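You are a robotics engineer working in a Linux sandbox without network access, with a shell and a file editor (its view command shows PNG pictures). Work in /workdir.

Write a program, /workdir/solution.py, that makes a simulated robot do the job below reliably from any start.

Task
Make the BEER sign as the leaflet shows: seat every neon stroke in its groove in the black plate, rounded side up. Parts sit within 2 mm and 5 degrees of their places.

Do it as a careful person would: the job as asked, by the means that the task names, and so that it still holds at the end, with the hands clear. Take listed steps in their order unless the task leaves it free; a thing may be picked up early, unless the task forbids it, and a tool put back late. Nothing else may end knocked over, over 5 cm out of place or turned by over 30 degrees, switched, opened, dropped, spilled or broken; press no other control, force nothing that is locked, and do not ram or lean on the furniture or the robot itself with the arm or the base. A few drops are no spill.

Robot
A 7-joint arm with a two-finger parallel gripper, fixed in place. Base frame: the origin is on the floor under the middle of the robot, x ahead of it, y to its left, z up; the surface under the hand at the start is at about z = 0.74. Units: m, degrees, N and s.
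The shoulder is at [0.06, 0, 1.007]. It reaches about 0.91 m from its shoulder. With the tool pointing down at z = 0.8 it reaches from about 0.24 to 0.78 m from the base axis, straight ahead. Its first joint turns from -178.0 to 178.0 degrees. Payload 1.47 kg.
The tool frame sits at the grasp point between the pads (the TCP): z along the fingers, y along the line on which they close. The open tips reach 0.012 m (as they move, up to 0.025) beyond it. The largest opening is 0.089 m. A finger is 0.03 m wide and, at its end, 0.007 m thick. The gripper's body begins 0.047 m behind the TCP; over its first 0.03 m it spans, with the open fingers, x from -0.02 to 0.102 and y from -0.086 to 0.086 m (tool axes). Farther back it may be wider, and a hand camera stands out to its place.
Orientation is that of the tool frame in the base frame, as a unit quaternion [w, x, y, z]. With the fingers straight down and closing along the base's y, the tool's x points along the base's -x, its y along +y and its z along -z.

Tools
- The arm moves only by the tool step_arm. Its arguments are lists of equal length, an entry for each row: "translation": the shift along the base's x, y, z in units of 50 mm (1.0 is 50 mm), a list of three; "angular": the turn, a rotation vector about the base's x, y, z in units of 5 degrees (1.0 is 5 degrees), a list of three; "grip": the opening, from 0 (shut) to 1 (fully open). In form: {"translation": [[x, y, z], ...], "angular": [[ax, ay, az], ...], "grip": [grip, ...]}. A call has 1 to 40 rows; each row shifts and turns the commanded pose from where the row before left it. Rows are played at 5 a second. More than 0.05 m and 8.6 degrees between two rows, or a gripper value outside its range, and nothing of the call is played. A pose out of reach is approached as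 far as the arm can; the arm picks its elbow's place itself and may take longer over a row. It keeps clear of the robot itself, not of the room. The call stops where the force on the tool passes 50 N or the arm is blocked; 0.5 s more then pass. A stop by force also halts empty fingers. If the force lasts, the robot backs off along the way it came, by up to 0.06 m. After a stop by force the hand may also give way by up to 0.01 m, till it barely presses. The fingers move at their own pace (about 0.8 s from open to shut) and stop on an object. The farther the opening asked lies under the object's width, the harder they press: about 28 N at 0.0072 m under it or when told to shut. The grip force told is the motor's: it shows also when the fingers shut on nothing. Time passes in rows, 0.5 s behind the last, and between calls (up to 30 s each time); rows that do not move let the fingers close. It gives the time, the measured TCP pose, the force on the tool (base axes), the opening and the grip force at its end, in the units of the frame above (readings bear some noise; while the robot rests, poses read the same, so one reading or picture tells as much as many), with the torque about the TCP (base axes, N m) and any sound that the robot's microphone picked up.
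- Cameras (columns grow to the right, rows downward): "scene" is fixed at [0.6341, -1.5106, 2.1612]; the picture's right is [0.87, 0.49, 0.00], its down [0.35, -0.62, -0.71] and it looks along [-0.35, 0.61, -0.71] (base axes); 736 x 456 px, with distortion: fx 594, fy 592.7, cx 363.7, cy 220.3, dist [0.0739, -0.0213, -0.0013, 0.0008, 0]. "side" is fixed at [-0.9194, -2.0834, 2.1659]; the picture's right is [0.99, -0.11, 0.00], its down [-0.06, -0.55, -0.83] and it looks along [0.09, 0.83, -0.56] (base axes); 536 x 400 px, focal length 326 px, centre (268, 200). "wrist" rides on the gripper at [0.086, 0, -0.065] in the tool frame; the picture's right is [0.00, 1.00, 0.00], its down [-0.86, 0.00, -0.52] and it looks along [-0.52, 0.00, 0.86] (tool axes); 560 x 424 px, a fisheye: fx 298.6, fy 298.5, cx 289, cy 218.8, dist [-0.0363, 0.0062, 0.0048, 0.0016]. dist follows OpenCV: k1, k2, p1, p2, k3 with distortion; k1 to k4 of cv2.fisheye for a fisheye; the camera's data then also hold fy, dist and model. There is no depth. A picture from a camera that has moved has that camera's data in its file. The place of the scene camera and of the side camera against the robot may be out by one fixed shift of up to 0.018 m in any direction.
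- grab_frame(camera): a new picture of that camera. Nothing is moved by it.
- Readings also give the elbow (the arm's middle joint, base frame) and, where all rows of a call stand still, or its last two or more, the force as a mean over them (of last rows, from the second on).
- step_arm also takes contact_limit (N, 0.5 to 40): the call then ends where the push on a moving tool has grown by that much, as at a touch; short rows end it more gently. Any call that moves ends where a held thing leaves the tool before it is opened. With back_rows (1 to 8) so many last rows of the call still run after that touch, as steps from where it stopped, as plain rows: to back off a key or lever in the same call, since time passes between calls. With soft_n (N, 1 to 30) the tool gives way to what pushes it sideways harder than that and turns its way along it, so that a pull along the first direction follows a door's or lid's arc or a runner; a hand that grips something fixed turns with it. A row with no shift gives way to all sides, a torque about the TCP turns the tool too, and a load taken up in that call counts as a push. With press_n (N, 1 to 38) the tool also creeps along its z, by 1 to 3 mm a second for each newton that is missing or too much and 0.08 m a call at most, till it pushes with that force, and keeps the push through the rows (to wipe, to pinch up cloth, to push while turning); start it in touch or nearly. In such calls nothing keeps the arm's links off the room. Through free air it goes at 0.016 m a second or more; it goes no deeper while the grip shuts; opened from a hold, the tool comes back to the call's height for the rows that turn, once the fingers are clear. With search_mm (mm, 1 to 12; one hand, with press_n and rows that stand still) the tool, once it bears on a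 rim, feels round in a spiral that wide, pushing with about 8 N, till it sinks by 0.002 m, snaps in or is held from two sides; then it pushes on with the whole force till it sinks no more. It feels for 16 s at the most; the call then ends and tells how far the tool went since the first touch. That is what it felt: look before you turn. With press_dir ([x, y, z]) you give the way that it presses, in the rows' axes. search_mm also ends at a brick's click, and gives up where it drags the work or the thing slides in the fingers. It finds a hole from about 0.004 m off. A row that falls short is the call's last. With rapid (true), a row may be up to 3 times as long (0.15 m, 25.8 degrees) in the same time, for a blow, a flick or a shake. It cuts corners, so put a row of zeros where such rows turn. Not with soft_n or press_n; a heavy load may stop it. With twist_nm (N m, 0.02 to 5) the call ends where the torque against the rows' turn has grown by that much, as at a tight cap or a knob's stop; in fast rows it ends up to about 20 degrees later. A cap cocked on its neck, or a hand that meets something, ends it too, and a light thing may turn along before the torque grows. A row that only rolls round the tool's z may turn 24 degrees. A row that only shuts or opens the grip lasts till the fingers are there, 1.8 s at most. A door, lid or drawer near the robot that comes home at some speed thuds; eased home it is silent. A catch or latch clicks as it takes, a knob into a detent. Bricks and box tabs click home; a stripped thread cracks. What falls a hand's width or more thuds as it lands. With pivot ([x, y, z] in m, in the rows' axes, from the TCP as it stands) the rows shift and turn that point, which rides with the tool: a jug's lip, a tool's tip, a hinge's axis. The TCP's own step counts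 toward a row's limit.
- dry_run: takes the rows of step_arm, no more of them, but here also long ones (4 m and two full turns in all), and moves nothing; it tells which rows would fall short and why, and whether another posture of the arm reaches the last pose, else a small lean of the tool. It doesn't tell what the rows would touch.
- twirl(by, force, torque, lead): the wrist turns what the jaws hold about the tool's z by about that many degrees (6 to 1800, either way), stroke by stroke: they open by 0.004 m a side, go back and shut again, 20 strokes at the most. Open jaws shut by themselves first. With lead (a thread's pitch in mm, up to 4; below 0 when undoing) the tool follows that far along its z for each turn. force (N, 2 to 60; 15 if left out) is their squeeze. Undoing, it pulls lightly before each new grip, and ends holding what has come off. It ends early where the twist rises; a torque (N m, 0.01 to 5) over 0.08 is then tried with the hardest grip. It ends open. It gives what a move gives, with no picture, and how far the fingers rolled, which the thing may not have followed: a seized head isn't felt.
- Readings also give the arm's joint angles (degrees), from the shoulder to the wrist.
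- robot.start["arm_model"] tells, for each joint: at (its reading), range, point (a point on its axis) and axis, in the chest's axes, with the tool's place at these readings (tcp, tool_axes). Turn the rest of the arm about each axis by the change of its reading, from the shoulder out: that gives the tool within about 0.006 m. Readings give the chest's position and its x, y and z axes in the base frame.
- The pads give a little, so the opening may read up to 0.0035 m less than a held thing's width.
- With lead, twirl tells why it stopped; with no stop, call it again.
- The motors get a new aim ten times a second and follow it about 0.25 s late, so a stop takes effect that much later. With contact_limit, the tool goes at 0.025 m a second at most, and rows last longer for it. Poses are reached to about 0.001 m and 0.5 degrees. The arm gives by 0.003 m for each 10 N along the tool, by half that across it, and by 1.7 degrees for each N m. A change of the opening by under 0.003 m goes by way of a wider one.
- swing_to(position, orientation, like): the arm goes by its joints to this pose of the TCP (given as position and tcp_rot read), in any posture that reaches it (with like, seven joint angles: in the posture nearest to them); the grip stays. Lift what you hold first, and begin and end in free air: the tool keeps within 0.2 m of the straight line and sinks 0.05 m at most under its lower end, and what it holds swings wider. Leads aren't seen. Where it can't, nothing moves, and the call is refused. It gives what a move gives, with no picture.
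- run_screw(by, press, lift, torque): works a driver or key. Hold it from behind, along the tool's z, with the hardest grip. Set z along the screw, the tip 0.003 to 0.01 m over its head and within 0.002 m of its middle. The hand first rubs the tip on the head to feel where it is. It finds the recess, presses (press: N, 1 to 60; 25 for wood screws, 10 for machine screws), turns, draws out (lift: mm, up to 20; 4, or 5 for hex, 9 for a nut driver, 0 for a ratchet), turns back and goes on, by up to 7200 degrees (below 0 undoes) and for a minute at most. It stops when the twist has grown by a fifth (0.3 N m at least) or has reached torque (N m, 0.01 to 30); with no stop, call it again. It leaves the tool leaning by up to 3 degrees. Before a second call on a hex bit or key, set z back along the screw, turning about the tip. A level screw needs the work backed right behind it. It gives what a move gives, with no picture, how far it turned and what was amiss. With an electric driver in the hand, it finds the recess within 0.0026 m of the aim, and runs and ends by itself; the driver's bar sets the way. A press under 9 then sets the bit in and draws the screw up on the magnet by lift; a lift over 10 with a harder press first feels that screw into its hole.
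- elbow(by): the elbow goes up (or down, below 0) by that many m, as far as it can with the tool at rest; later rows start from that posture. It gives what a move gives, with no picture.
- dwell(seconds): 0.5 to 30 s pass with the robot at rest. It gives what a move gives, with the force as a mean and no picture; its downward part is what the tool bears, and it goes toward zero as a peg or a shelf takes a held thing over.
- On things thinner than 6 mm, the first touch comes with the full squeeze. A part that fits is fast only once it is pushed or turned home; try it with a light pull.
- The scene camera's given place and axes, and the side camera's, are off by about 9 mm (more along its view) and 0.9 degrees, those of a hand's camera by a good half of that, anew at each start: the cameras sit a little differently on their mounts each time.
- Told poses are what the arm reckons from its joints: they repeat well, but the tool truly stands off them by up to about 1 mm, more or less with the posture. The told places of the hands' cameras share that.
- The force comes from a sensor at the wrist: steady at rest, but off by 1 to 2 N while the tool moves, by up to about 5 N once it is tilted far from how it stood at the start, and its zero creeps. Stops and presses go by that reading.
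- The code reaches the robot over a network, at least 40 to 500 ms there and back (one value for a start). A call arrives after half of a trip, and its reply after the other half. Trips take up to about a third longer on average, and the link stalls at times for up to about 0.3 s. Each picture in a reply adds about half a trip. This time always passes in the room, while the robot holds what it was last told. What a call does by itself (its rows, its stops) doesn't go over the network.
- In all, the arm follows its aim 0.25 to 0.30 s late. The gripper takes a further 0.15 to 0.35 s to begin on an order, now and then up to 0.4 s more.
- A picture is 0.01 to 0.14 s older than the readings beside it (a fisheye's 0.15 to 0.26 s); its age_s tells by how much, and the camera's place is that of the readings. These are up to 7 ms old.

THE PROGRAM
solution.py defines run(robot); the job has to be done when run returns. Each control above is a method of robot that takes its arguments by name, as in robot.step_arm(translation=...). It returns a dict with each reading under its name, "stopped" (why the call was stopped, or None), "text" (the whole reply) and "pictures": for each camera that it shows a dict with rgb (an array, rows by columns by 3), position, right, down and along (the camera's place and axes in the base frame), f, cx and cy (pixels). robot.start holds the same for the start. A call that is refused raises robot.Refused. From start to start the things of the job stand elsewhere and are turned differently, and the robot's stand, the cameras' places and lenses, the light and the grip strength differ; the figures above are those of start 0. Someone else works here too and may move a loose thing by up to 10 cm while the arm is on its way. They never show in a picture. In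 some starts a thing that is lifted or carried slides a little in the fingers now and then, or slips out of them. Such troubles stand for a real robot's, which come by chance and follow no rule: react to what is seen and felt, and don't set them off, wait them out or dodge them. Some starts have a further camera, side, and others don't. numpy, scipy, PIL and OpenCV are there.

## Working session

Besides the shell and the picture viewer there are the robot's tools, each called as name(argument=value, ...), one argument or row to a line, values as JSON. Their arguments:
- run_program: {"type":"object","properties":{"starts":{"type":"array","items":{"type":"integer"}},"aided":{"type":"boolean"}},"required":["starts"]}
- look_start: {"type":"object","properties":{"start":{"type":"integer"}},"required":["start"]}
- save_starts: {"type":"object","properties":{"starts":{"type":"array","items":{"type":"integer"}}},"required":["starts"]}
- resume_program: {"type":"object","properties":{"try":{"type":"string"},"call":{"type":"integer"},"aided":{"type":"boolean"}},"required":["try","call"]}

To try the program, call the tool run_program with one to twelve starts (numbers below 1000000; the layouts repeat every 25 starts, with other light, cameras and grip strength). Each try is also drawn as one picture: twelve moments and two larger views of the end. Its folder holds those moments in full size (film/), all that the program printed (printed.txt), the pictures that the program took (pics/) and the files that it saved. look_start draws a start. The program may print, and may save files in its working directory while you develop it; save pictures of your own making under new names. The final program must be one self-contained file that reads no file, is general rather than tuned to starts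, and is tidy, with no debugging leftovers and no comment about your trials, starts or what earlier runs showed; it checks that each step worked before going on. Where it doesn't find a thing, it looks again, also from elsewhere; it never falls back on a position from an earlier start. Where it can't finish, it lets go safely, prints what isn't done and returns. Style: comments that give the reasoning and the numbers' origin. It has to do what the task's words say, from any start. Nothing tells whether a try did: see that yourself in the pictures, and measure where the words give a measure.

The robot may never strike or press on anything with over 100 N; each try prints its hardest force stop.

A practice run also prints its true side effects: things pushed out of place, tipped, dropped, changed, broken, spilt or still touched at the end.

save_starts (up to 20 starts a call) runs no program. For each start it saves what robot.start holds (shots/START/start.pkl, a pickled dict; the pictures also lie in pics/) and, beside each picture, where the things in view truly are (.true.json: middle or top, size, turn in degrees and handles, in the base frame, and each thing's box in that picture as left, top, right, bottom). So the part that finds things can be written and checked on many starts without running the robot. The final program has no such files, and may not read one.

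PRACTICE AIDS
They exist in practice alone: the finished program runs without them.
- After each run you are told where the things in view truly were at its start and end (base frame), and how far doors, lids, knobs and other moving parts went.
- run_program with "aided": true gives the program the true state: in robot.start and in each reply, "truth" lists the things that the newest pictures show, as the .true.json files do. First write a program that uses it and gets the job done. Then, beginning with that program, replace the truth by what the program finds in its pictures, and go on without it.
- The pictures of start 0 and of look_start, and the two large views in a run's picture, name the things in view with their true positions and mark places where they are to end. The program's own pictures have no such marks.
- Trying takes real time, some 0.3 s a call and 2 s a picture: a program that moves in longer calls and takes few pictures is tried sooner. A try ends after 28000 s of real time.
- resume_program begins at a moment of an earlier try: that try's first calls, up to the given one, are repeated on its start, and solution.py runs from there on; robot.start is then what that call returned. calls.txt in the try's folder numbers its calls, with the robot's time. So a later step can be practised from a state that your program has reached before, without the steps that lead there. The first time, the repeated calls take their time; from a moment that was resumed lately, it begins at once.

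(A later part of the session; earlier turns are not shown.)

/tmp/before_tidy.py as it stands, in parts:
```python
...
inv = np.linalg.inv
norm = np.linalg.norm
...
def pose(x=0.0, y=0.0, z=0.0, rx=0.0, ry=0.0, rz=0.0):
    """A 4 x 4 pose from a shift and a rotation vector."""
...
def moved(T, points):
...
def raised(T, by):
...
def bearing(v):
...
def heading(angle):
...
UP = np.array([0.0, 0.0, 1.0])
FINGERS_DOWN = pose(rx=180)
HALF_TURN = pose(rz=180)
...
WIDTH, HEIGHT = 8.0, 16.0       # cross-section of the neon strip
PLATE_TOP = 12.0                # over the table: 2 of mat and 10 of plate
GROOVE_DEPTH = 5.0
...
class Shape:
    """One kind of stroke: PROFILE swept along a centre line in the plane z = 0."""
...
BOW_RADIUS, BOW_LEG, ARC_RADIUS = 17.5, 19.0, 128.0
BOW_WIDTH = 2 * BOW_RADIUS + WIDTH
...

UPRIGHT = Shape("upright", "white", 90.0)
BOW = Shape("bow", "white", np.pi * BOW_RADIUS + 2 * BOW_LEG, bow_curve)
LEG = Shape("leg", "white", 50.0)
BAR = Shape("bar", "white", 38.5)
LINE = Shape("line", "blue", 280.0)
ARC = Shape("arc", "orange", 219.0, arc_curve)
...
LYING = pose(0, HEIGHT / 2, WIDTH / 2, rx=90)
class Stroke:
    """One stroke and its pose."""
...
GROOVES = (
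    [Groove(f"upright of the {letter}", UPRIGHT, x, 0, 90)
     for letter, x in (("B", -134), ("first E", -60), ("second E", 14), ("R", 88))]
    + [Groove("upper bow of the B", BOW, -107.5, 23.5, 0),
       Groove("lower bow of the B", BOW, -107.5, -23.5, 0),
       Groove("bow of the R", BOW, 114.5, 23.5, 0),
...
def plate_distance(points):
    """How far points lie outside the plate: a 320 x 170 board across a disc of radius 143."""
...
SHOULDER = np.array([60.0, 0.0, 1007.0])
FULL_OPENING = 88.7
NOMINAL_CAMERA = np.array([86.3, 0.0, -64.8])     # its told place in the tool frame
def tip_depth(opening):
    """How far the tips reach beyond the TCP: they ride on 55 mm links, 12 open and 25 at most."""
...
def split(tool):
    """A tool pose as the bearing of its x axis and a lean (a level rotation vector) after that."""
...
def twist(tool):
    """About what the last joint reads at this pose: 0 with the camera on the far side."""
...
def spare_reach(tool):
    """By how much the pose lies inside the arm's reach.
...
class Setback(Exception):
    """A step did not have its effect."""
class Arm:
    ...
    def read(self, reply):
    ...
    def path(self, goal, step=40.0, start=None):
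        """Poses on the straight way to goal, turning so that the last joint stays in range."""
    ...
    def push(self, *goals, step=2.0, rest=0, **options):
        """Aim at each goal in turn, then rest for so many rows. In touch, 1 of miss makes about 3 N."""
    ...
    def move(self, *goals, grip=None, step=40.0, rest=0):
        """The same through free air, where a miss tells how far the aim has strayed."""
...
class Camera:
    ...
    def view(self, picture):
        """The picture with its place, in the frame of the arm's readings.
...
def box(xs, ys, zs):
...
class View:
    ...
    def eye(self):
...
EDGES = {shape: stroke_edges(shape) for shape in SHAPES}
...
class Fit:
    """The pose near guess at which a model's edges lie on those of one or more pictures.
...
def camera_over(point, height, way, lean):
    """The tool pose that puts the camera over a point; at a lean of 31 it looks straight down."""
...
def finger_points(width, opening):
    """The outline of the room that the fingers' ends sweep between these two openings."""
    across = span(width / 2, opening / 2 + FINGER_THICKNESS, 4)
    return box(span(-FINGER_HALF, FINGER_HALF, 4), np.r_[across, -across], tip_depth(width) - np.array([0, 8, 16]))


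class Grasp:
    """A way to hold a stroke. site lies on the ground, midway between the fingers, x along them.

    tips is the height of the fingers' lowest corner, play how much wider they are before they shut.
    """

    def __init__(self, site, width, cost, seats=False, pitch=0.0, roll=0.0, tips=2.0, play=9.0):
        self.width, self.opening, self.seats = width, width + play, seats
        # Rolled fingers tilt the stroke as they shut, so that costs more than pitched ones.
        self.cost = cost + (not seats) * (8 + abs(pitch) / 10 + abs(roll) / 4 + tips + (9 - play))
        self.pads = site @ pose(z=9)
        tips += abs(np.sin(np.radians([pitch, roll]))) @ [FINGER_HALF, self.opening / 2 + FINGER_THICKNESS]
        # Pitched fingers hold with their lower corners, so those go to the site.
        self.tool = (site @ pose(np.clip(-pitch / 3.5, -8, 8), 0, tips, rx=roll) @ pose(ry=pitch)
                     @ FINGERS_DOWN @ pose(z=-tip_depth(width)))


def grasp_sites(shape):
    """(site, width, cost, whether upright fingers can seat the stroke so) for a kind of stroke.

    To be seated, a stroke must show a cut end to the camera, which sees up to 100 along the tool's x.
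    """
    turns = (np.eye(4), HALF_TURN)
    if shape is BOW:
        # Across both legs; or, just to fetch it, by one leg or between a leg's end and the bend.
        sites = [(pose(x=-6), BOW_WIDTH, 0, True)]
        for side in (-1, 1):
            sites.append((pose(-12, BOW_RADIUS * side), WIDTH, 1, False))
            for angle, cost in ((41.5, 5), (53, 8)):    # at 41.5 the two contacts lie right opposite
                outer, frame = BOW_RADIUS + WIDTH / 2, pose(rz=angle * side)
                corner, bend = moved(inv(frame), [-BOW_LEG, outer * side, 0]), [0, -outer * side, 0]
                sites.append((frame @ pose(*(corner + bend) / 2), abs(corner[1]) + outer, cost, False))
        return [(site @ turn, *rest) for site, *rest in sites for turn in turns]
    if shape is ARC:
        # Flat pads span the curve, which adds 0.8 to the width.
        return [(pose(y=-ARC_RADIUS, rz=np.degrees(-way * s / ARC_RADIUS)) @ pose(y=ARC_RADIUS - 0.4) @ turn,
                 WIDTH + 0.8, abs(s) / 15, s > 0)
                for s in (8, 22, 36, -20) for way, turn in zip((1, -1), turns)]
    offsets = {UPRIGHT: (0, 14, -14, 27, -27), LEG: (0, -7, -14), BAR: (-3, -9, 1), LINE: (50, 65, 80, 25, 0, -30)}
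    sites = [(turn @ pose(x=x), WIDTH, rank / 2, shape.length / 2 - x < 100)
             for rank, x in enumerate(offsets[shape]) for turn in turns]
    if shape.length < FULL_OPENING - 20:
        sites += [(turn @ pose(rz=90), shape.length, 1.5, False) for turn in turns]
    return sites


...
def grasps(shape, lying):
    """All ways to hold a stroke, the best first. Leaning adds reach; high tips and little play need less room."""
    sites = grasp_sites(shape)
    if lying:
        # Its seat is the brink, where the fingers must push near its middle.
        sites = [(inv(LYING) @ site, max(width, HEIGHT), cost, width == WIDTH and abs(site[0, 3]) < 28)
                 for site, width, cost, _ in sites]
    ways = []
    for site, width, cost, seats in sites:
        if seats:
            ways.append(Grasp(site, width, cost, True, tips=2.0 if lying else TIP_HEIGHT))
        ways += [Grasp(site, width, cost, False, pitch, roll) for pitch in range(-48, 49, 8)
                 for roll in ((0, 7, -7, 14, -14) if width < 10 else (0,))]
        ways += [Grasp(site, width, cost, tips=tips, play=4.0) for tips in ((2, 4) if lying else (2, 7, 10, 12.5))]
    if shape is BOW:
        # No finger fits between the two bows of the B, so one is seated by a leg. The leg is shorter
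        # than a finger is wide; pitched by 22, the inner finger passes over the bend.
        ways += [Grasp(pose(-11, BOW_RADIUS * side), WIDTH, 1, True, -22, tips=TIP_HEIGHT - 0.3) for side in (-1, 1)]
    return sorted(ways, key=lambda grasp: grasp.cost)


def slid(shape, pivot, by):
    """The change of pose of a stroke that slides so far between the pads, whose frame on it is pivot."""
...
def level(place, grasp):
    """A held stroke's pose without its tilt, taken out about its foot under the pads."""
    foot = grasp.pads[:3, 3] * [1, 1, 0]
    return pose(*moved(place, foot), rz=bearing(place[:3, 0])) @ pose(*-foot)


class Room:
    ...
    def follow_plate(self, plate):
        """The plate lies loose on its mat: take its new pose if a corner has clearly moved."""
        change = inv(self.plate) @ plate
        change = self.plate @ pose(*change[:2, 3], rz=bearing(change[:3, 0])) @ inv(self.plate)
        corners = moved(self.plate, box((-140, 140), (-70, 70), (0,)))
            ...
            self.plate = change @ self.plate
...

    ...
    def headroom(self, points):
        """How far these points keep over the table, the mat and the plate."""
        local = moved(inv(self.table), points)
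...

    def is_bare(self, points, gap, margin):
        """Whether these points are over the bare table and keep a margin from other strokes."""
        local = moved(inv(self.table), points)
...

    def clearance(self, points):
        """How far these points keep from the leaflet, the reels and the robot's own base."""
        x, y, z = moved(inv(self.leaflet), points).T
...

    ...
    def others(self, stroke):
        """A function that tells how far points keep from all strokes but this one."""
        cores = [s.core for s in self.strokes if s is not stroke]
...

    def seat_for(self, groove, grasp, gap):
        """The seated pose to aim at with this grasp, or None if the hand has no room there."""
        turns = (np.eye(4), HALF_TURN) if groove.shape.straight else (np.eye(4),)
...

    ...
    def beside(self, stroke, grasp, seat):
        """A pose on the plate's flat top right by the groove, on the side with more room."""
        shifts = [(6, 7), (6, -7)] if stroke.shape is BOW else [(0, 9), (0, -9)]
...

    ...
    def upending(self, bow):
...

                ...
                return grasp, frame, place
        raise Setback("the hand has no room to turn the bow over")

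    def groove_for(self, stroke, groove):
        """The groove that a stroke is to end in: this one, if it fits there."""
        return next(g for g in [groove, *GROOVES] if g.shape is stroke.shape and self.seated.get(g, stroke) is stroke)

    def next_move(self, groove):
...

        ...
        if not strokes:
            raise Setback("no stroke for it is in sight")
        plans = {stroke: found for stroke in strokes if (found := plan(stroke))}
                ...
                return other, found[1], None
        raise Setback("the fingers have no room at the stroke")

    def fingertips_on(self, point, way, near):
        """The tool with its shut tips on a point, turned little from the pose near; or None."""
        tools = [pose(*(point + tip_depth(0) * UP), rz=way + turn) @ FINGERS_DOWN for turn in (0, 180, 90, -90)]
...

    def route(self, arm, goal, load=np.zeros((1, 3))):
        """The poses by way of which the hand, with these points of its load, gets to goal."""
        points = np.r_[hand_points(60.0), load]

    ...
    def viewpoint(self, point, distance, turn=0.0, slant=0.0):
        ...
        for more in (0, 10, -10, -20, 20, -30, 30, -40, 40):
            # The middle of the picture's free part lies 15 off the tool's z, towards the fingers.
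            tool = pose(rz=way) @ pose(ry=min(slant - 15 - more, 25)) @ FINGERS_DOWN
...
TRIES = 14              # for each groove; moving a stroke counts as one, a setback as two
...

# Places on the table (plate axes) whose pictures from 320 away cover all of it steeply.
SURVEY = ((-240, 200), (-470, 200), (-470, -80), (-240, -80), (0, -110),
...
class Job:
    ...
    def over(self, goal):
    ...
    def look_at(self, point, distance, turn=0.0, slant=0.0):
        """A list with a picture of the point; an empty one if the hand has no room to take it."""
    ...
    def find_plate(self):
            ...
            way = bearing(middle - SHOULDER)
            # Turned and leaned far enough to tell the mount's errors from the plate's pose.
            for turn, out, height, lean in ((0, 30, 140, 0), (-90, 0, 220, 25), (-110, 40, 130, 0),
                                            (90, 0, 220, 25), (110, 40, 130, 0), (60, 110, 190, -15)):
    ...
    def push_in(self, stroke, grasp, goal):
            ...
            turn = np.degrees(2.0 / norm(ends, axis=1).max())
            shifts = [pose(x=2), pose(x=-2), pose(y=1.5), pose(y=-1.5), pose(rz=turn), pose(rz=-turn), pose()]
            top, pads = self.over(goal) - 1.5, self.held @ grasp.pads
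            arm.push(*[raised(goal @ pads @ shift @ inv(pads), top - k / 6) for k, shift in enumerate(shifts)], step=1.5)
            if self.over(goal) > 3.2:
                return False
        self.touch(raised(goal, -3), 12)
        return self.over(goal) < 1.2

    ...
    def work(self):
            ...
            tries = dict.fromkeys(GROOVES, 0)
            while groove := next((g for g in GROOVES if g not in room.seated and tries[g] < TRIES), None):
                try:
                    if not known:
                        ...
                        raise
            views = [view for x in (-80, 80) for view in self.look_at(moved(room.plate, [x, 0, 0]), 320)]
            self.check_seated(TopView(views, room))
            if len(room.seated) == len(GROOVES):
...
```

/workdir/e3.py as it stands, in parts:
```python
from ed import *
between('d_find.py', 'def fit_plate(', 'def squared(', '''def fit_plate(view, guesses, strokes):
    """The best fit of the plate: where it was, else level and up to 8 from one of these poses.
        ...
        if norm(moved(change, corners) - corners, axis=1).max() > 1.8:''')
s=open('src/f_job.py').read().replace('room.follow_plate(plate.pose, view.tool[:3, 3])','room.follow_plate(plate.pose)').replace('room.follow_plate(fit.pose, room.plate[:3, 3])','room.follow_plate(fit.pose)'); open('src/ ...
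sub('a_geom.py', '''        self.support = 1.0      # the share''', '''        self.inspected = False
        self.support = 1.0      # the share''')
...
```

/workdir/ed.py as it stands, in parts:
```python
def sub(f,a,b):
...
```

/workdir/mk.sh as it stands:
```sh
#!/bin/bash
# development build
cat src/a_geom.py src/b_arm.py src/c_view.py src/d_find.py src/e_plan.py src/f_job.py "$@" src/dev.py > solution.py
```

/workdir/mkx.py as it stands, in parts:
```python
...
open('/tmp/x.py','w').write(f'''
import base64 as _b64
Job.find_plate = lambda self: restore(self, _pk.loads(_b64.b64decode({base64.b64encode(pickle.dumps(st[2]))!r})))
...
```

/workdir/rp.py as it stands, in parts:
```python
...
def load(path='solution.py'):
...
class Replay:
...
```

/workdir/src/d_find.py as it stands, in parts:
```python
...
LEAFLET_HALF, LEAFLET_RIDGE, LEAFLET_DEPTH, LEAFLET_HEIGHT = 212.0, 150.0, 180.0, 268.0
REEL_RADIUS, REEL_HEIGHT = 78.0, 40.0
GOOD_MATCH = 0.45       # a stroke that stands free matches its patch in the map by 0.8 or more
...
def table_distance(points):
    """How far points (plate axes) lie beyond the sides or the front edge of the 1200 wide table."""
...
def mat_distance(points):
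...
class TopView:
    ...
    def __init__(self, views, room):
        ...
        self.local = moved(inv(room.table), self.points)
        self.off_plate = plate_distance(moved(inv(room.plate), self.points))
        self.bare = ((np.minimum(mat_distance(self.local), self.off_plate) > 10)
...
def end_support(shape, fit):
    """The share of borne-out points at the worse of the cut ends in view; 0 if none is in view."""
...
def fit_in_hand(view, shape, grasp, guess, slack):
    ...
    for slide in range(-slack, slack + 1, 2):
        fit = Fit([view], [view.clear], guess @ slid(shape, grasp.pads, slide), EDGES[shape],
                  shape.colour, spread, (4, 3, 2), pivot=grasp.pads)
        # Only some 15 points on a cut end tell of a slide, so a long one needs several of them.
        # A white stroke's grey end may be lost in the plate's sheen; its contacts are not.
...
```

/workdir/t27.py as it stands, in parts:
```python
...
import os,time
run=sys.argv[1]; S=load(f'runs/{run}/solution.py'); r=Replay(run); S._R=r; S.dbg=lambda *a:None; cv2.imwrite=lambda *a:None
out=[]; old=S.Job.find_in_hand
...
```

```bash
cd /workdir && cat > src/e_plan.py <<'E'


# ---------------------------------------------------------------------------
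# Planning: where to hold a stroke, and how to get there
# ---------------------------------------------------------------------------

TIP_HEIGHT = 6.3        # tips over a held stroke's foot: they must stay out of the 5 deep groove
CARRY_HEIGHT = 29.0     # a carried stroke's foot over the table; seated strokes reach to 23
FINGER_HALF, FINGER_THICKNESS = 15.0, 7.5

# Frames on the plate's edge, y outwards, where a lying stroke can be rolled off.
# Those on the board's straight ends come first.
BRINKS = np.array([pose(rz=turn) @ pose(x, 160) for x in (0, 35, -35) for turn in (90, -90)]
                  + [pose(rz=turn) @ pose(y=143) for turn in (180, 0, 202, 22, 158, -22)])


def span(low, high, step):
    return np.linspace(low, high, int(abs(high - low) / step) + 2)


@lru_cache
def hand_points(opening):
    """The hand above the fingers, in the tool frame: the links, the body, the camera, the wrist."""
    levels = ((opening / 2 + 22, (-18,)), (opening / 2 + 42, (-34,)),
              (opening / 4.4 + 66, (-52, -72, -95)))
    links = [box((-18, 0, 18), span(-half, half, 18), heights) for half, heights in levels]
    return np.vstack(links + [box(span(-22, 114, 20), span(-42, 42, 20), (-47,)),
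                              box(span(-40, 114, 20), span(-42, 42, 20), span(-77, -115, 25)),
                              box(span(-55, 55, 25), span(-55, 55, 25), span(-130, -320, 40))])


def finger_points(width, opening):
    """The outline of the room that the fingers' ends sweep between these two openings."""
    across = span(width / 2, opening / 2 + FINGER_THICKNESS, 4)
    return box(span(-FINGER_HALF, FINGER_HALF, 4), np.r_[across, -across],
               tip_depth(width) - np.array([0, 8, 16]))


class Grasp:
    """A way to hold a stroke. site lies on the ground, midway between the fingers, x along them.

    seats tells that the stroke can be seated as it is held; else it must be set down and taken
    anew. tips is the height of the fingers' lowest corner, play how much wider they are before
    they shut.
    """

    def __init__(self, site, width, cost, seats=False, pitch=0.0, roll=0.0, tips=2.0, play=9.0):
        self.width, self.opening, self.seats = width, width + play, seats
        # Rolled fingers tilt the stroke as they shut, so that costs more than pitched ones.
        self.cost = cost + (not seats) * (8 + abs(pitch) / 10 + abs(roll) / 4 + tips + (9 - play))
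        self.pads = site @ pose(z=9)
        corner = [FINGER_HALF, self.opening / 2 + FINGER_THICKNESS]
        tips += abs(np.sin(np.radians([pitch, roll]))) @ corner
        # Pitched fingers hold with their lower corners, so those go to the site.
        self.tool = (site @ pose(np.clip(-pitch / 3.5, -8, 8), 0, tips, rx=roll) @ pose(ry=pitch)
                     @ FINGERS_DOWN @ pose(z=-tip_depth(width)))


def grasp_sites(shape):
    """(site, width, cost, whether upright fingers can seat the stroke so) for a kind of stroke.

    To be seated, a stroke must show a cut end to the camera, which sees 100 along the tool's x.
    """
    turns = (np.eye(4), HALF_TURN)
    if shape is BOW:
        # Across both legs; or, just to fetch it, by one leg or between a leg's end and the bend.
        sites, outer = [(pose(x=-6), BOW_WIDTH, 0, True)], BOW_WIDTH / 2
        for side in (-1, 1):
            sites.append((pose(-12, BOW_RADIUS * side), WIDTH, 1, False))
            for angle, cost in ((41.5, 5), (53, 8)):    # at 41.5 the two contacts lie opposite
                frame = pose(rz=angle * side)
                corner = moved(inv(frame), [-BOW_LEG, outer * side, 0])
                middle = (corner + [0, -outer * side, 0]) / 2
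                sites.append((frame @ pose(*middle), abs(corner[1]) + outer, cost, False))
        return [(site @ turn, *rest) for site, *rest in sites for turn in turns]
    if shape is ARC:
        # Flat pads span the curve, which adds 0.8 to the width.
        return [(along_arc(-way * s) @ pose(y=-0.4) @ turn, WIDTH + 0.8, abs(s) / 15, s > 0)
                for s in (8, 22, 36, -20) for way, turn in zip((1, -1), turns)]
    offsets = {UPRIGHT: (0, 14, -14, 27, -27), LEG: (0, -7, -14), BAR: (-3, -9, 1),
               LINE: (50, 65, 80, 25, 0, -30)}
    sites = [(turn @ pose(x=x), WIDTH, rank / 2, shape.length / 2 - x < 100)
             for rank, x in enumerate(offsets[shape]) for turn in turns]
    if shape.length < FULL_OPENING - 20:
        sites += [(turn @ pose(rz=90), shape.length, 1.5, False) for turn in turns]
    return sites


@lru_cache
def grasps(shape, lying):
    """All ways to hold a stroke, the best first."""
    ways = []
    for site, width, cost, seats in grasp_sites(shape):
        if lying:
            # Its seat is the brink, where the fingers must push near its middle.
            seats = width == WIDTH and abs(site[0, 3]) < 28
            site, width = inv(LYING) @ site, max(width, HEIGHT)
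        if seats:
            ways.append(Grasp(site, width, cost, True, tips=2.0 if lying else TIP_HEIGHT))
        # Leaning adds reach; high tips and little play need less room.
        ways += [Grasp(site, width, cost, False, pitch, roll) for pitch in range(-48, 49, 8)
                 for roll in ((0, 7, -7, 14, -14) if width < 10 else (0,))]
        ways += [Grasp(site, width, cost, tips=tips, play=4.0)
                 for tips in ((2, 4) if lying else (2, 7, 10, 12.5))]
    if shape is BOW:
        # No finger fits between the two bows of the B, so one is seated by a leg. The leg is
        # shorter than a finger is wide; pitched by 22, the inner finger passes over the bend.
        ways += [Grasp(pose(-11, BOW_RADIUS * side), WIDTH, 1, True, -22, tips=TIP_HEIGHT - 0.3)
                 for side in (-1, 1)]
    return sorted(ways, key=lambda grasp: grasp.cost)


def level(place, grasp):
    """A held stroke's pose without its tilt, taken out about its foot under the pads."""
    foot = grasp.pads[:3, 3] * [1, 1, 0]
    return pose(*moved(place, foot), rz=bearing(place[:3, 0])) @ pose(*-foot)


class Room:
    """What is known of the work place, and what the hand can do in it."""

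    def __init__(self, plate):
        self.plate, self.table = plate, raised(plate, -PLATE_TOP)
        self.leaflet = self.table @ pose(y=160)     # until it is seen: right behind the mat
        self.reels, self.loose = [], []
        self.seated = {}                            # the stroke for each groove that is done
        self.tried = []                             # grasps that did not do for the present groove

    @property
    def strokes(self):
        return self.loose + list(self.seated.values())

    def forget(self, stroke):
        self.loose = [s for s in self.loose if s is not stroke]
        self.seated = {groove: s for groove, s in self.seated.items() if s is not stroke}

    def follow_plate(self, plate):
        """The plate lies loose on its mat: take its new pose if a corner has clearly moved."""
        change = inv(self.plate) @ plate
        change = self.plate @ pose(*change[:2, 3], rz=bearing(change[:3, 0])) @ inv(self.plate)
        corners = moved(self.plate, box((-140, 140), (-70, 70), (0,)))
        if norm(moved(change, corners) - corners, axis=1).max() > 1.8:     # the arm errs by 1
            dbg('!! plate moved', six(inv(self.plate) @ plate))
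            self.plate = change @ self.plate
            for stroke in self.seated.values():
                stroke.pose = change @ stroke.pose

    # Distances

    def off_plate(self, points):
        return plate_distance(moved(inv(self.plate), points))

    def on_plate(self, core):
        return self.off_plate(core).min() < WIDTH / 2 + 2

    def headroom(self, points):
        """How far these points keep over the table, the mat and the plate."""
        local = moved(inv(self.table), points)
        ground = np.where(self.off_plate(points) < 1, PLATE_TOP, 2 * (mat_distance(local) < 0))
        return (local[:, 2] - ground).min()

    def clearance(self, points):
        """How far these points keep from the leaflet, the reels and the robot's own base."""
        x, y, z = moved(inv(self.leaflet), points).T
        face = (z * LEAFLET_RIDGE - y * LEAFLET_HEIGHT) / np.hypot(LEAFLET_RIDGE, LEAFLET_HEIGHT)
        gaps = [np.max([abs(x) - LEAFLET_HALF, face, z - LEAFLET_HEIGHT], axis=0),
                norm((points - SHOULDER)[:, :2], axis=1) - 85]
        gaps += [np.maximum(norm((points - reel)[:, :2], axis=1) - REEL_RADIUS, z - REEL_HEIGHT)
                 for reel in self.reels]
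        return np.min(gaps)

    def others(self, stroke):
        """A function that tells how far points keep from all strokes but this one."""
        cores = [s.core for s in self.strokes if s is not stroke]
        tree = cKDTree(np.vstack(cores + [SHOULDER]))
        return lambda points: tree.query(points)[0].min() - WIDTH / 2

    def is_bare(self, points, gap, margin):
        """Whether these points are over the bare table and keep a margin from other strokes."""
        local = moved(inv(self.table), points)
        return (mat_distance(local).min() > 8 and table_distance(local).max() < -25
                and self.off_plate(points).min() > 8
                and gap(points) > margin and self.clearance(points) > 15)

    def allows(self, tool, opening=0.0, margin=6.0, floor=CARRY_HEIGHT):
        """Whether the arm reaches this pose, with the hand's body clear of everything."""
        if spare_reach(tool) < 6 or abs(twist(tool)) > 160:
            return False
        hand = moved(tool, hand_points(opening))
        return self.clearance(hand) > margin and hand[:, 2].min() > self.table[2, 3] + floor

    # Places for strokes

    def seat_for(self, groove, grasp, gap):
        """The seated pose to aim at with this grasp, or None if the hand has no room there."""
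        turns = (np.eye(4), HALF_TURN) if groove.shape.straight else (np.eye(4),)
        fingers = finger_points(grasp.width, grasp.width + 5)
        seats = [self.plate @ groove.seat @ turn for turn in turns]
        seats = [seat for seat in seats if self.allows(seat @ grasp.tool, grasp.opening)
                 and gap(moved(seat @ grasp.tool, fingers)) > 1.0]
        return min(seats, key=lambda seat: abs(twist(seat @ grasp.tool)), default=None)

    def brink_for(self, shape, grasp, gap):
        """Where to lay a stroke to stand it up: its middle 3 inside the plate's edge; or None."""
        fingers = moved(LYING @ grasp.tool, finger_points(HEIGHT, HEIGHT + 5))
        lying = Stroke(shape, pose(y=-3) @ LYING).core
        standing = Stroke(shape, pose(0, 5, -10)).core
        for brink in self.plate @ (BRINKS[:2] if shape is LINE else BRINKS):
            if (self.allows(brink @ LYING @ grasp.tool, grasp.opening, 15)
                    and gap(moved(brink, np.r_[fingers - [0, 3, 1], fingers + [0, 5, -1]])) > 1.5
                    and gap(moved(brink, np.r_[lying, standing])) > WIDTH
                    and self.headroom(moved(brink, standing)) > 3):
                return brink @ pose(y=-3) @ LYING
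        return None

    def beside(self, stroke, grasp, seat):
        """A pose on the plate's flat top right by the groove, on the side with more room."""
        shifts = [(6, 7), (6, -7)] if stroke.shape is BOW else [(0, 9), (0, -9)]
        fingers = moved(grasp.tool, finger_points(grasp.width, grasp.width + 5))
        gap = self.others(stroke)

        def room_at(place):
            return (min(gap(moved(place, fingers)), 10)
                    + 3 * min(gap(Stroke(stroke.shape, place).core), 8))

        return max((seat @ pose(x, y, GROOVE_DEPTH) for x, y in shifts), key=room_at)

    def free_spot(self, stroke, held, opening, groove):
        """A bare place on the table for a held stroke, from where it can be seated; or None."""
        spots = moved(self.table, box(span(-520, 520, 25), span(-160, 200, 25), (0,)))
        ways = norm(spots - stroke.middle, axis=1) + 1.5 * norm(spots - self.plate[:3, 3], axis=1)
        turns = bearing(stroke.pose[:3, 0]) + np.r_[0, 30, -30, 60, -60, 90, -90, 135, -135, 180]
        fingers = moved(inv(held), finger_points(opening - 9, opening))
        own, gap = np.r_[stroke.shape.line[::8], fingers[::5]], self.others(stroke)
        for margin, spot, turn in product((22, 8), spots[np.argsort(ways)], turns):
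            place = pose(*spot, rz=turn) @ stroke.posture
            if (self.is_bare(moved(place, own), gap, margin)
                    and self.allows(place @ inv(held), opening)
                    and self.best_grasp(Stroke(stroke.shape, place), groove, gap, to_seat=True)):
                return place
        return None

    # What to do next

    def groove_for(self, stroke, groove):
        """The groove that a stroke is to end in: this one, if it fits there."""
        return next(g for g in [groove, *GROOVES]
                    if g.shape is stroke.shape and self.seated.get(g, stroke) is stroke)

    def best_grasp(self, stroke, groove, gap, to_seat=False):
        """(cost, grasp, seat) for a stroke, or None. seat is None if it must be taken anew."""
        best = None
        for grasp in grasps(stroke.shape, stroke.lying):
            if (best and grasp.cost > best[0]) or (to_seat and not grasp.seats):
                break
            tool = stroke.pose @ grasp.tool
            if not self.allows(tool, grasp.opening):
                continue
            fingers = moved(tool, finger_points(grasp.width, grasp.opening))
            room = gap(fingers)
            if room < 0.7 or self.headroom(fingers) < 0.3:
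                continue
            seat = None
            if grasp.seats and stroke.lying:
                seat = self.brink_for(stroke.shape, grasp, gap)
            elif grasp.seats:
                seat = self.seat_for(groove, grasp, gap)
            cost = (grasp.cost + 10 * (grasp.seats and seat is None) + (twist(tool) / 130) ** 2
                    + max(0.0, 4 - room) + 6 * self.tried.count(grasp))
            if not (to_seat and seat is None) and not (best and cost > best[0]):
                best = (cost, grasp, seat)
        return best

    def way_out(self, stroke, groove):
        """How the shut fingers can push a stroke lengthways into the open, or None.

        Gives the tool's poses at the start and the end, and the stroke's new pose.
        """
        gap = self.others(stroke)
        ground = pose(*stroke.middle[:2], stroke.bottom, rz=bearing(stroke.pose[:3, 0]))
        behind = np.ptp(stroke.shape.line[:, 0]) / 2 + FINGER_HALF + 5
        for length, turn, side, flip in product(range(10, 100, 10), (0, 180), (0, 5, -5), (0, 180)):
            frame = ground @ pose(rz=turn)
            way = frame[:3, 0]
            start = frame @ pose(-behind, side, 3 + tip_depth(0), rz=flip) @ FINGERS_DOWN
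            end, there = pose(*(length + 10) * way) @ start, pose(*length * way) @ stroke.pose
            shifts = span(0, length + 10, 5)[:, None, None] * way
            fingers = np.vstack(moved(start, finger_points(0, 0)) + shifts)
            core = np.vstack(stroke.core + shifts)
            # The stroke may graze what is beside it; the fingers may not.
            if (gap(fingers) > 1.5 and self.headroom(fingers) > 0.3
                    and gap(core) > 0 and self.headroom(core) > -3
                    and self.allows(start) and self.allows(end)
                    and self.best_grasp(Stroke(stroke.shape, there), groove, gap)):
                return start, end, pose(*5 * way) @ there       # 5 farther than needed
        return None

    def upending(self, bow):
        """(grasp, frame on the ground, pose) to stand a bow on its legs' ends at that frame.

        It has to be turned by more than 70 to stay up. The hand can lean by 22 with its camera
        underneath and by 58 the other way. The fingers keep just short of the legs' ends.
        """
        ways = (Grasp(pose(x=1.2), BOW_WIDTH, 0, pitch=22),
                Grasp(pose(x=-5.3, rz=180), BOW_WIDTH, 0, pitch=-58))
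        for turn, grasp in product((0, 45, -45, 90, -90, 135, -135), ways):
            frame = bow.pose @ pose(rz=turn) @ pose(x=26)   # from there it falls to where it is
            place = frame @ pose(ry=-80) @ pose(x=BOW_LEG)
            if all(self.allows(p @ grasp.tool, grasp.opening, floor=HEIGHT + 4)
                   for p in (bow.pose, place)):
                return grasp, frame, place
        raise Setback("the hand has no room to turn the bow over")

    def next_move(self, groove):
        """The next step towards filling a groove: (stroke, grasp, seat) or (stroke, None, push)."""
        def plan(stroke):
            return self.best_grasp(stroke, self.groove_for(stroke, groove), self.others(stroke))

        # Whatever has come to lie on the plate is in the way, and goes first.
        strokes = ([s for s in self.loose if self.on_plate(s.core)]
                   or [s for s in self.loose if s.shape is groove.shape])
        if not strokes:
            raise Setback("no stroke for it is in sight")
        plans = {stroke: found for stroke in strokes if (found := plan(stroke))}
        if plans:
            stroke = min(plans, key=lambda s: plans[s][0])
            return stroke, *plans[stroke][1:]
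        # It is hemmed in. If it can't be pushed clear, a neighbour has to go, even a seated one.
        stroke = strokes[0]
        if push := self.way_out(stroke, self.groove_for(stroke, groove)):
            return stroke, None, push
        gaps = {other: cKDTree(other.core).query(stroke.core)[0].min() for other in self.strokes}
        for other in sorted(gaps, key=gaps.get):
            if gaps[other] < 2 * FINGER_HALF and (found := plan(other)):
                return other, found[1], None
        raise Setback("the fingers have no room at the stroke")

    # Poses and ways for the hand

    def fingertips_on(self, point, way, near):
        """The tool with its shut tips on a point, turned little from the pose near; or None."""
        tools = [pose(*(point + tip_depth(0) * UP), rz=way + turn) @ FINGERS_DOWN
                 for turn in (0, 180, 90, -90)]
        along, across = (list(filter(self.allows, part)) for part in (tools[:2], tools[2:]))
        return min(along or across, key=lambda tool: abs(twist(tool) - twist(near)), default=None)

    def viewpoint(self, point, distance, turn=0.0, slant=0.0):
        """A tool pose that shows a point at about this slant from straight down; or None."""
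        way = bearing(point - SHOULDER) + turn
        for more in (0, 10, -10, -20, 20, -30, 30, -40, 40):
            # The middle of the picture's free part lies 15 off the tool's z, towards the fingers.
            tool = pose(rz=way) @ pose(ry=min(slant - 15 - more, 25)) @ FINGERS_DOWN
            tool[:3, 3] = point - moved(tool, NOMINAL_CAMERA + distance * pose(ry=-15)[:3, 2])
            if self.allows(tool, margin=25):
                return tool
        return None

    def route(self, arm, goal, load=np.zeros((1, 3))):
        """The poses by way of which the hand, with these points of its load, gets to goal."""
        points, ends = np.r_[hand_points(60.0), load], (arm.aim, goal)

        def room_on(stops):
            legs = zip([arm.aim] + stops, stops + [goal])
            poses = [p for a, b in legs for p in arm.path(b, 25, a)]
            return min(self.clearance(moved(p, points)) for p in poses)

        enough = min(15.0, *(self.clearance(moved(end, points)) - 1 for end in ends))
        height = max(end[2, 3] for end in ends) - self.table[2, 3]
        spots = moved(self.table, box(span(-450, 450, 60), span(-150, 150, 50), (height,)))
        best, most = [], room_on([])
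        for spot in spots[np.argsort(sum(norm(spots - end[:3, 3], axis=1) for end in ends))]:
            if most >= enough:
                break
            # Go to a spot in the open without turning, turn there, and go on.
            stops = [pose(*(spot - end[:3, 3])) @ end for end in ends]
            stops = [p @ pose(rz=np.clip(twist(p), -155, 155) - twist(p)) for p in stops]
            if all(spare_reach(stop) > 6 for stop in stops) and (room := room_on(stops)) > most:
                best, most = stops, room
        return best + [goal]
E
cat > /tmp/e.py <<'E'
from ed import *
def lines(f, d):
    L=open('src/'+f).read().split('\n')
    for k in sorted(d,reverse=True):
        n,t=(d[k] if isinstance(d[k],tuple) else (1,d[k])); L[k-1:k-1+n]=t.strip('\n').split('\n')
    open('src/'+f,'w').write('\n'.join(L))
lines('f_job.py',{27:'''
        """To goal, round the leaflet; False if it fell short. The rest lets pictures catch up."""
''',78:'''
        """Rough poses of the plate: from the first picture, then from looks all over the front."""
''',101:(3,'''
            for turn, out, height, lean in CALIBRATION:
                point = middle + out * heading(way + turn)
                arm.move(camera_over(point, height, way + turn, lean), rest=2)
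'''),111:'''
        # Pictures from above leave the height open by about 1, so feel it between line and arc.
''',114:'''
            point = moved(plate, [0, y, 0])
            tool = Room(plate).fingertips_on(point, bearing(plate[:3, 0]), arm.aim)
''',176:'''
        # Glare or a neighbour may hide a stroke from one place, so each survey takes others.
        aside = (0, 45, -45)[self.surveys % 3]
''',188:'''
            doubtful = self.surveys or match < GOOD_MATCH or room.headroom(stroke.core) < 3
            if doubtful and stroke.shape in missing:
''',207:'''
        end_shows = end_support(shape, fit) >= 0.3
        if fit.support < 0.5 * stroke.support or not (end_shows or stroke.inspected):
''',209:'''
        if not self.room.on_plate(stroke.core):     # there, a neighbour's edges may mislead
''',215:'''
        # A bow held across its diagonal touches at two points and may spring out: give it 8 N.
''',230:'''
        lift = max(height - Stroke(shape, arm.tool @ self.held).bottom, 5)
        arm.move(raised(arm.aim, lift), step=10)
''',308:(2,'''
        """Tip over a stroke that stands upside down, by a push of the fingertips above its middle.

        A straight one falls on its side. A bow is first stood on its ends, and falls on its foot.
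        """
        frame, tips = stroke.pose @ pose(y=WIDTH / 2, rz=90), 10.5
        fallen = stroke.pose @ pose(y=-(WIDTH + HEIGHT) / 2)
'''),318:'''
        point = moved(frame, [FINGER_HALF + 6, 0, tips])
        start = self.room.fingertips_on(point, bearing(frame[:3, 1]), self.arm.aim)
''',325:'''
        """Come down to goal until the stroke's ends lie true: friction leaves up to 1 each time."""
''',343:'''
        if self.over(rest) > 4:     # it stands on something, or has nearly slid out of the pads
''',373:(3,'''
            shifts = [pose(x=2), pose(x=-2), pose(y=1.5), pose(y=-1.5),
                      pose(rz=turn), pose(rz=-turn), pose()]
            top, pads = self.over(goal) - 1.5, self.held @ grasp.pads
            arm.push(*[raised(goal @ pads @ shift @ inv(pads), top - k / 6)
                       for k, shift in enumerate(shifts)], step=1.5)
'''),384:'''
        """Carry the held stroke to its seat and leave it there. False if it is still held."""
''',411:'''
        """Press a stroke home with the shut fingertips; True if it is felt to be down all along."""
''',423:'''
            # A seated stroke feels 0.4 low, give or take the arm's 1; one on the rim 3 to 5 high.
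'''})
sub('f_job.py','''            # Turned and leaned far enough to tell the mount's errors from the plate's pose.
''','')
sub('f_job.py','''# Places on the table (plate axes)''','''# Looks at the plate (turn, distance from its middle, height, lean), varied enough to tell the
# errors of the camera's mount from the plate's pose.
CALIBRATION = ((0, 30, 140, 0), (-90, 0, 220, 25), (-110, 40, 130, 0),
               (90, 0, 220, 25), (110, 40, 130, 0), (60, 110, 190, -15))

# Places on the table (plate axes)''')
sub('f_job.py','''            while groove := next((g for g in GROOVES if g not in room.seated and tries[g] < TRIES), None):
''','''            while left := [g for g in GROOVES if g not in room.seated and tries[g] < TRIES]:
                groove = left[0]
''')
sub('f_job.py','''            views = [view for x in (-80, 80) for view in self.look_at(moved(room.plate, [x, 0, 0]), 320)]
''','''            halves = moved(room.plate, [(-80, 0, 0), (80, 0, 0)])
            views = [view for point in halves for view in self.look_at(point, 320)]
''')
sub('a_geom.py','''UPRIGHT = Shape(''','''def along_arc(by):
    """The change of pose that slides an arc so far along itself."""
    return pose(y=-ARC_RADIUS, rz=np.degrees(by / ARC_RADIUS)) @ pose(y=ARC_RADIUS)


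UPRIGHT = Shape(''')
sub('d_find.py','''        fit = Fit([view], [view.clear], guess @ slid(shape, grasp.pads, slide), EDGES[shape],
                  shape.colour, spread, (4, 3, 2), pivot=grasp.pads)
''','''        slid = along_arc(slide) if shape is ARC else grasp.pads @ pose(x=slide) @ inv(grasp.pads)
        fit = Fit([view], [view.clear], guess @ slid, EDGES[shape], shape.colour,
                  spread, (4, 3, 2), pivot=grasp.pads)
''')
sub('d_find.py','self.off_plate = plate_distance(moved(inv(room.plate), self.points))','self.off_plate = room.off_plate(self.points)')
E
PYTHONPATH=. python3 /tmp/e.py; python3 mkfinal.py; wc -l solution.py; awk 'length>100 {print NR": "$0}' solution.py
cat > t31.py <<'E'
"""do two builds make the same calls on a recording?  t31.py A B run [tail]"""
from rp import *
import re
def calls(path,run):
    src=open(path).read(); rs=open(f'runs/{run}/solution.py').read()
    if 'import base64' in rs: src+='\n'+rs[rs.index('import base64'):]
    open('/tmp/t31s.py','w').write(src); sys.dont_write_bytecode=True
    S=load('/tmp/t31s.py'); S.print=lambda *a,**k:None; out=[]
    class R(Replay):
        def __getattr__(s,n):
            f=Replay.__getattr__(s,n)
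            def g(**k): out.append((n,k)); return f(**k)
            return g
    r=S._R=R(run)
    try: getattr(S,'_run',S.run)(r)
    except End: pass
    return out
for run in sys.argv[3:]:
    a,b=calls(sys.argv[1],run),calls(sys.argv[2],run); worst=0
    for i,((n,k),(m,j)) in enumerate(zip(a,b)):
        if n!=m or k.keys()!=j.keys() or any(np.shape(k[x])!=np.shape(j[x]) for x in k): print('differ at',i); break
        worst=max([worst]+[np.abs(np.subtract(k[x],j[x])).max() for x in k if x!='camera'])
    print(run,len(a),len(b),worst)
E
python3 t31.py /tmp/before_tidy.py solution.py 031_start14 031_start62 030_start12 & python3 t31.py /tmp/before_tidy.py solution.py 031_start50 031_start53 029_start12; wait
```

```text
1893 solution.py
031_start14 646 646 6.106677663542115e-13
031_start62 564 564 2.0690463231609613e-12
030_start12 228 228 0
031_start50 711 711 8.788889754862694e-13
031_start53 652 652 3.9692207853825323e-13
diverged at 206 step_arm grab_frame
diverged at 206 step_arm grab_frame
029_start12 206 206 0
```

```bash
cd /workdir && python3 - <<'E'
import ast,re,collections
s=open('solution.py').read(); t=ast.parse(s)
c=collections.Counter([n.id for n in ast.walk(t) if isinstance(n,ast.Name) and isinstance(n.ctx,ast.Load)]+[n.attr for n in ast.walk(t) if isinstance(n,ast.Attribute) and isinstance(n.ctx,ast.Load)])
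d={n.name for n in ast.walk(t) if isinstance(n,(ast.FunctionDef,ast.ClassDef))}|{n.id for n in ast.walk(t) if isinstance(n,ast.Name) and isinstance(n.ctx,ast.Store)}|{n.attr for n in ast.walk(t) if isinstance(n,ast.Attribute) and isinstance(n.ctx,ast.Store)}|{n.arg for n in ast.walk(t) if isinstance(n,ast.arg)}
print('unused',[x for x in d if not c[x]])
import builtins
print('undefined',{n.id for n in ast.walk(t) if isinstance(n,ast.Name)}-d-set(dir(builtins)))
for f in ast.walk(t):
    if isinstance(f,ast.FunctionDef):
        st={n.id for n in ast.walk(f) if isinstance(n,ast.Name) and isinstance(n.ctx,ast.Store)}|{a.arg for a in f.args.args}; ld={n.id for n in ast.walk(f) if isinstance(n,ast.Name) and isinstance(n.ctx,ast.Load)}
        if st-ld-{'_'}: print(f.name,st-ld)
E
./mk.sh
```

```text
unused ['__init__', '_', 'run']
undefined {'cKDTree', 'lru_cache', 'trouble', 'np', 'setback', 'product', 'cv2', 'Rotation'}
```

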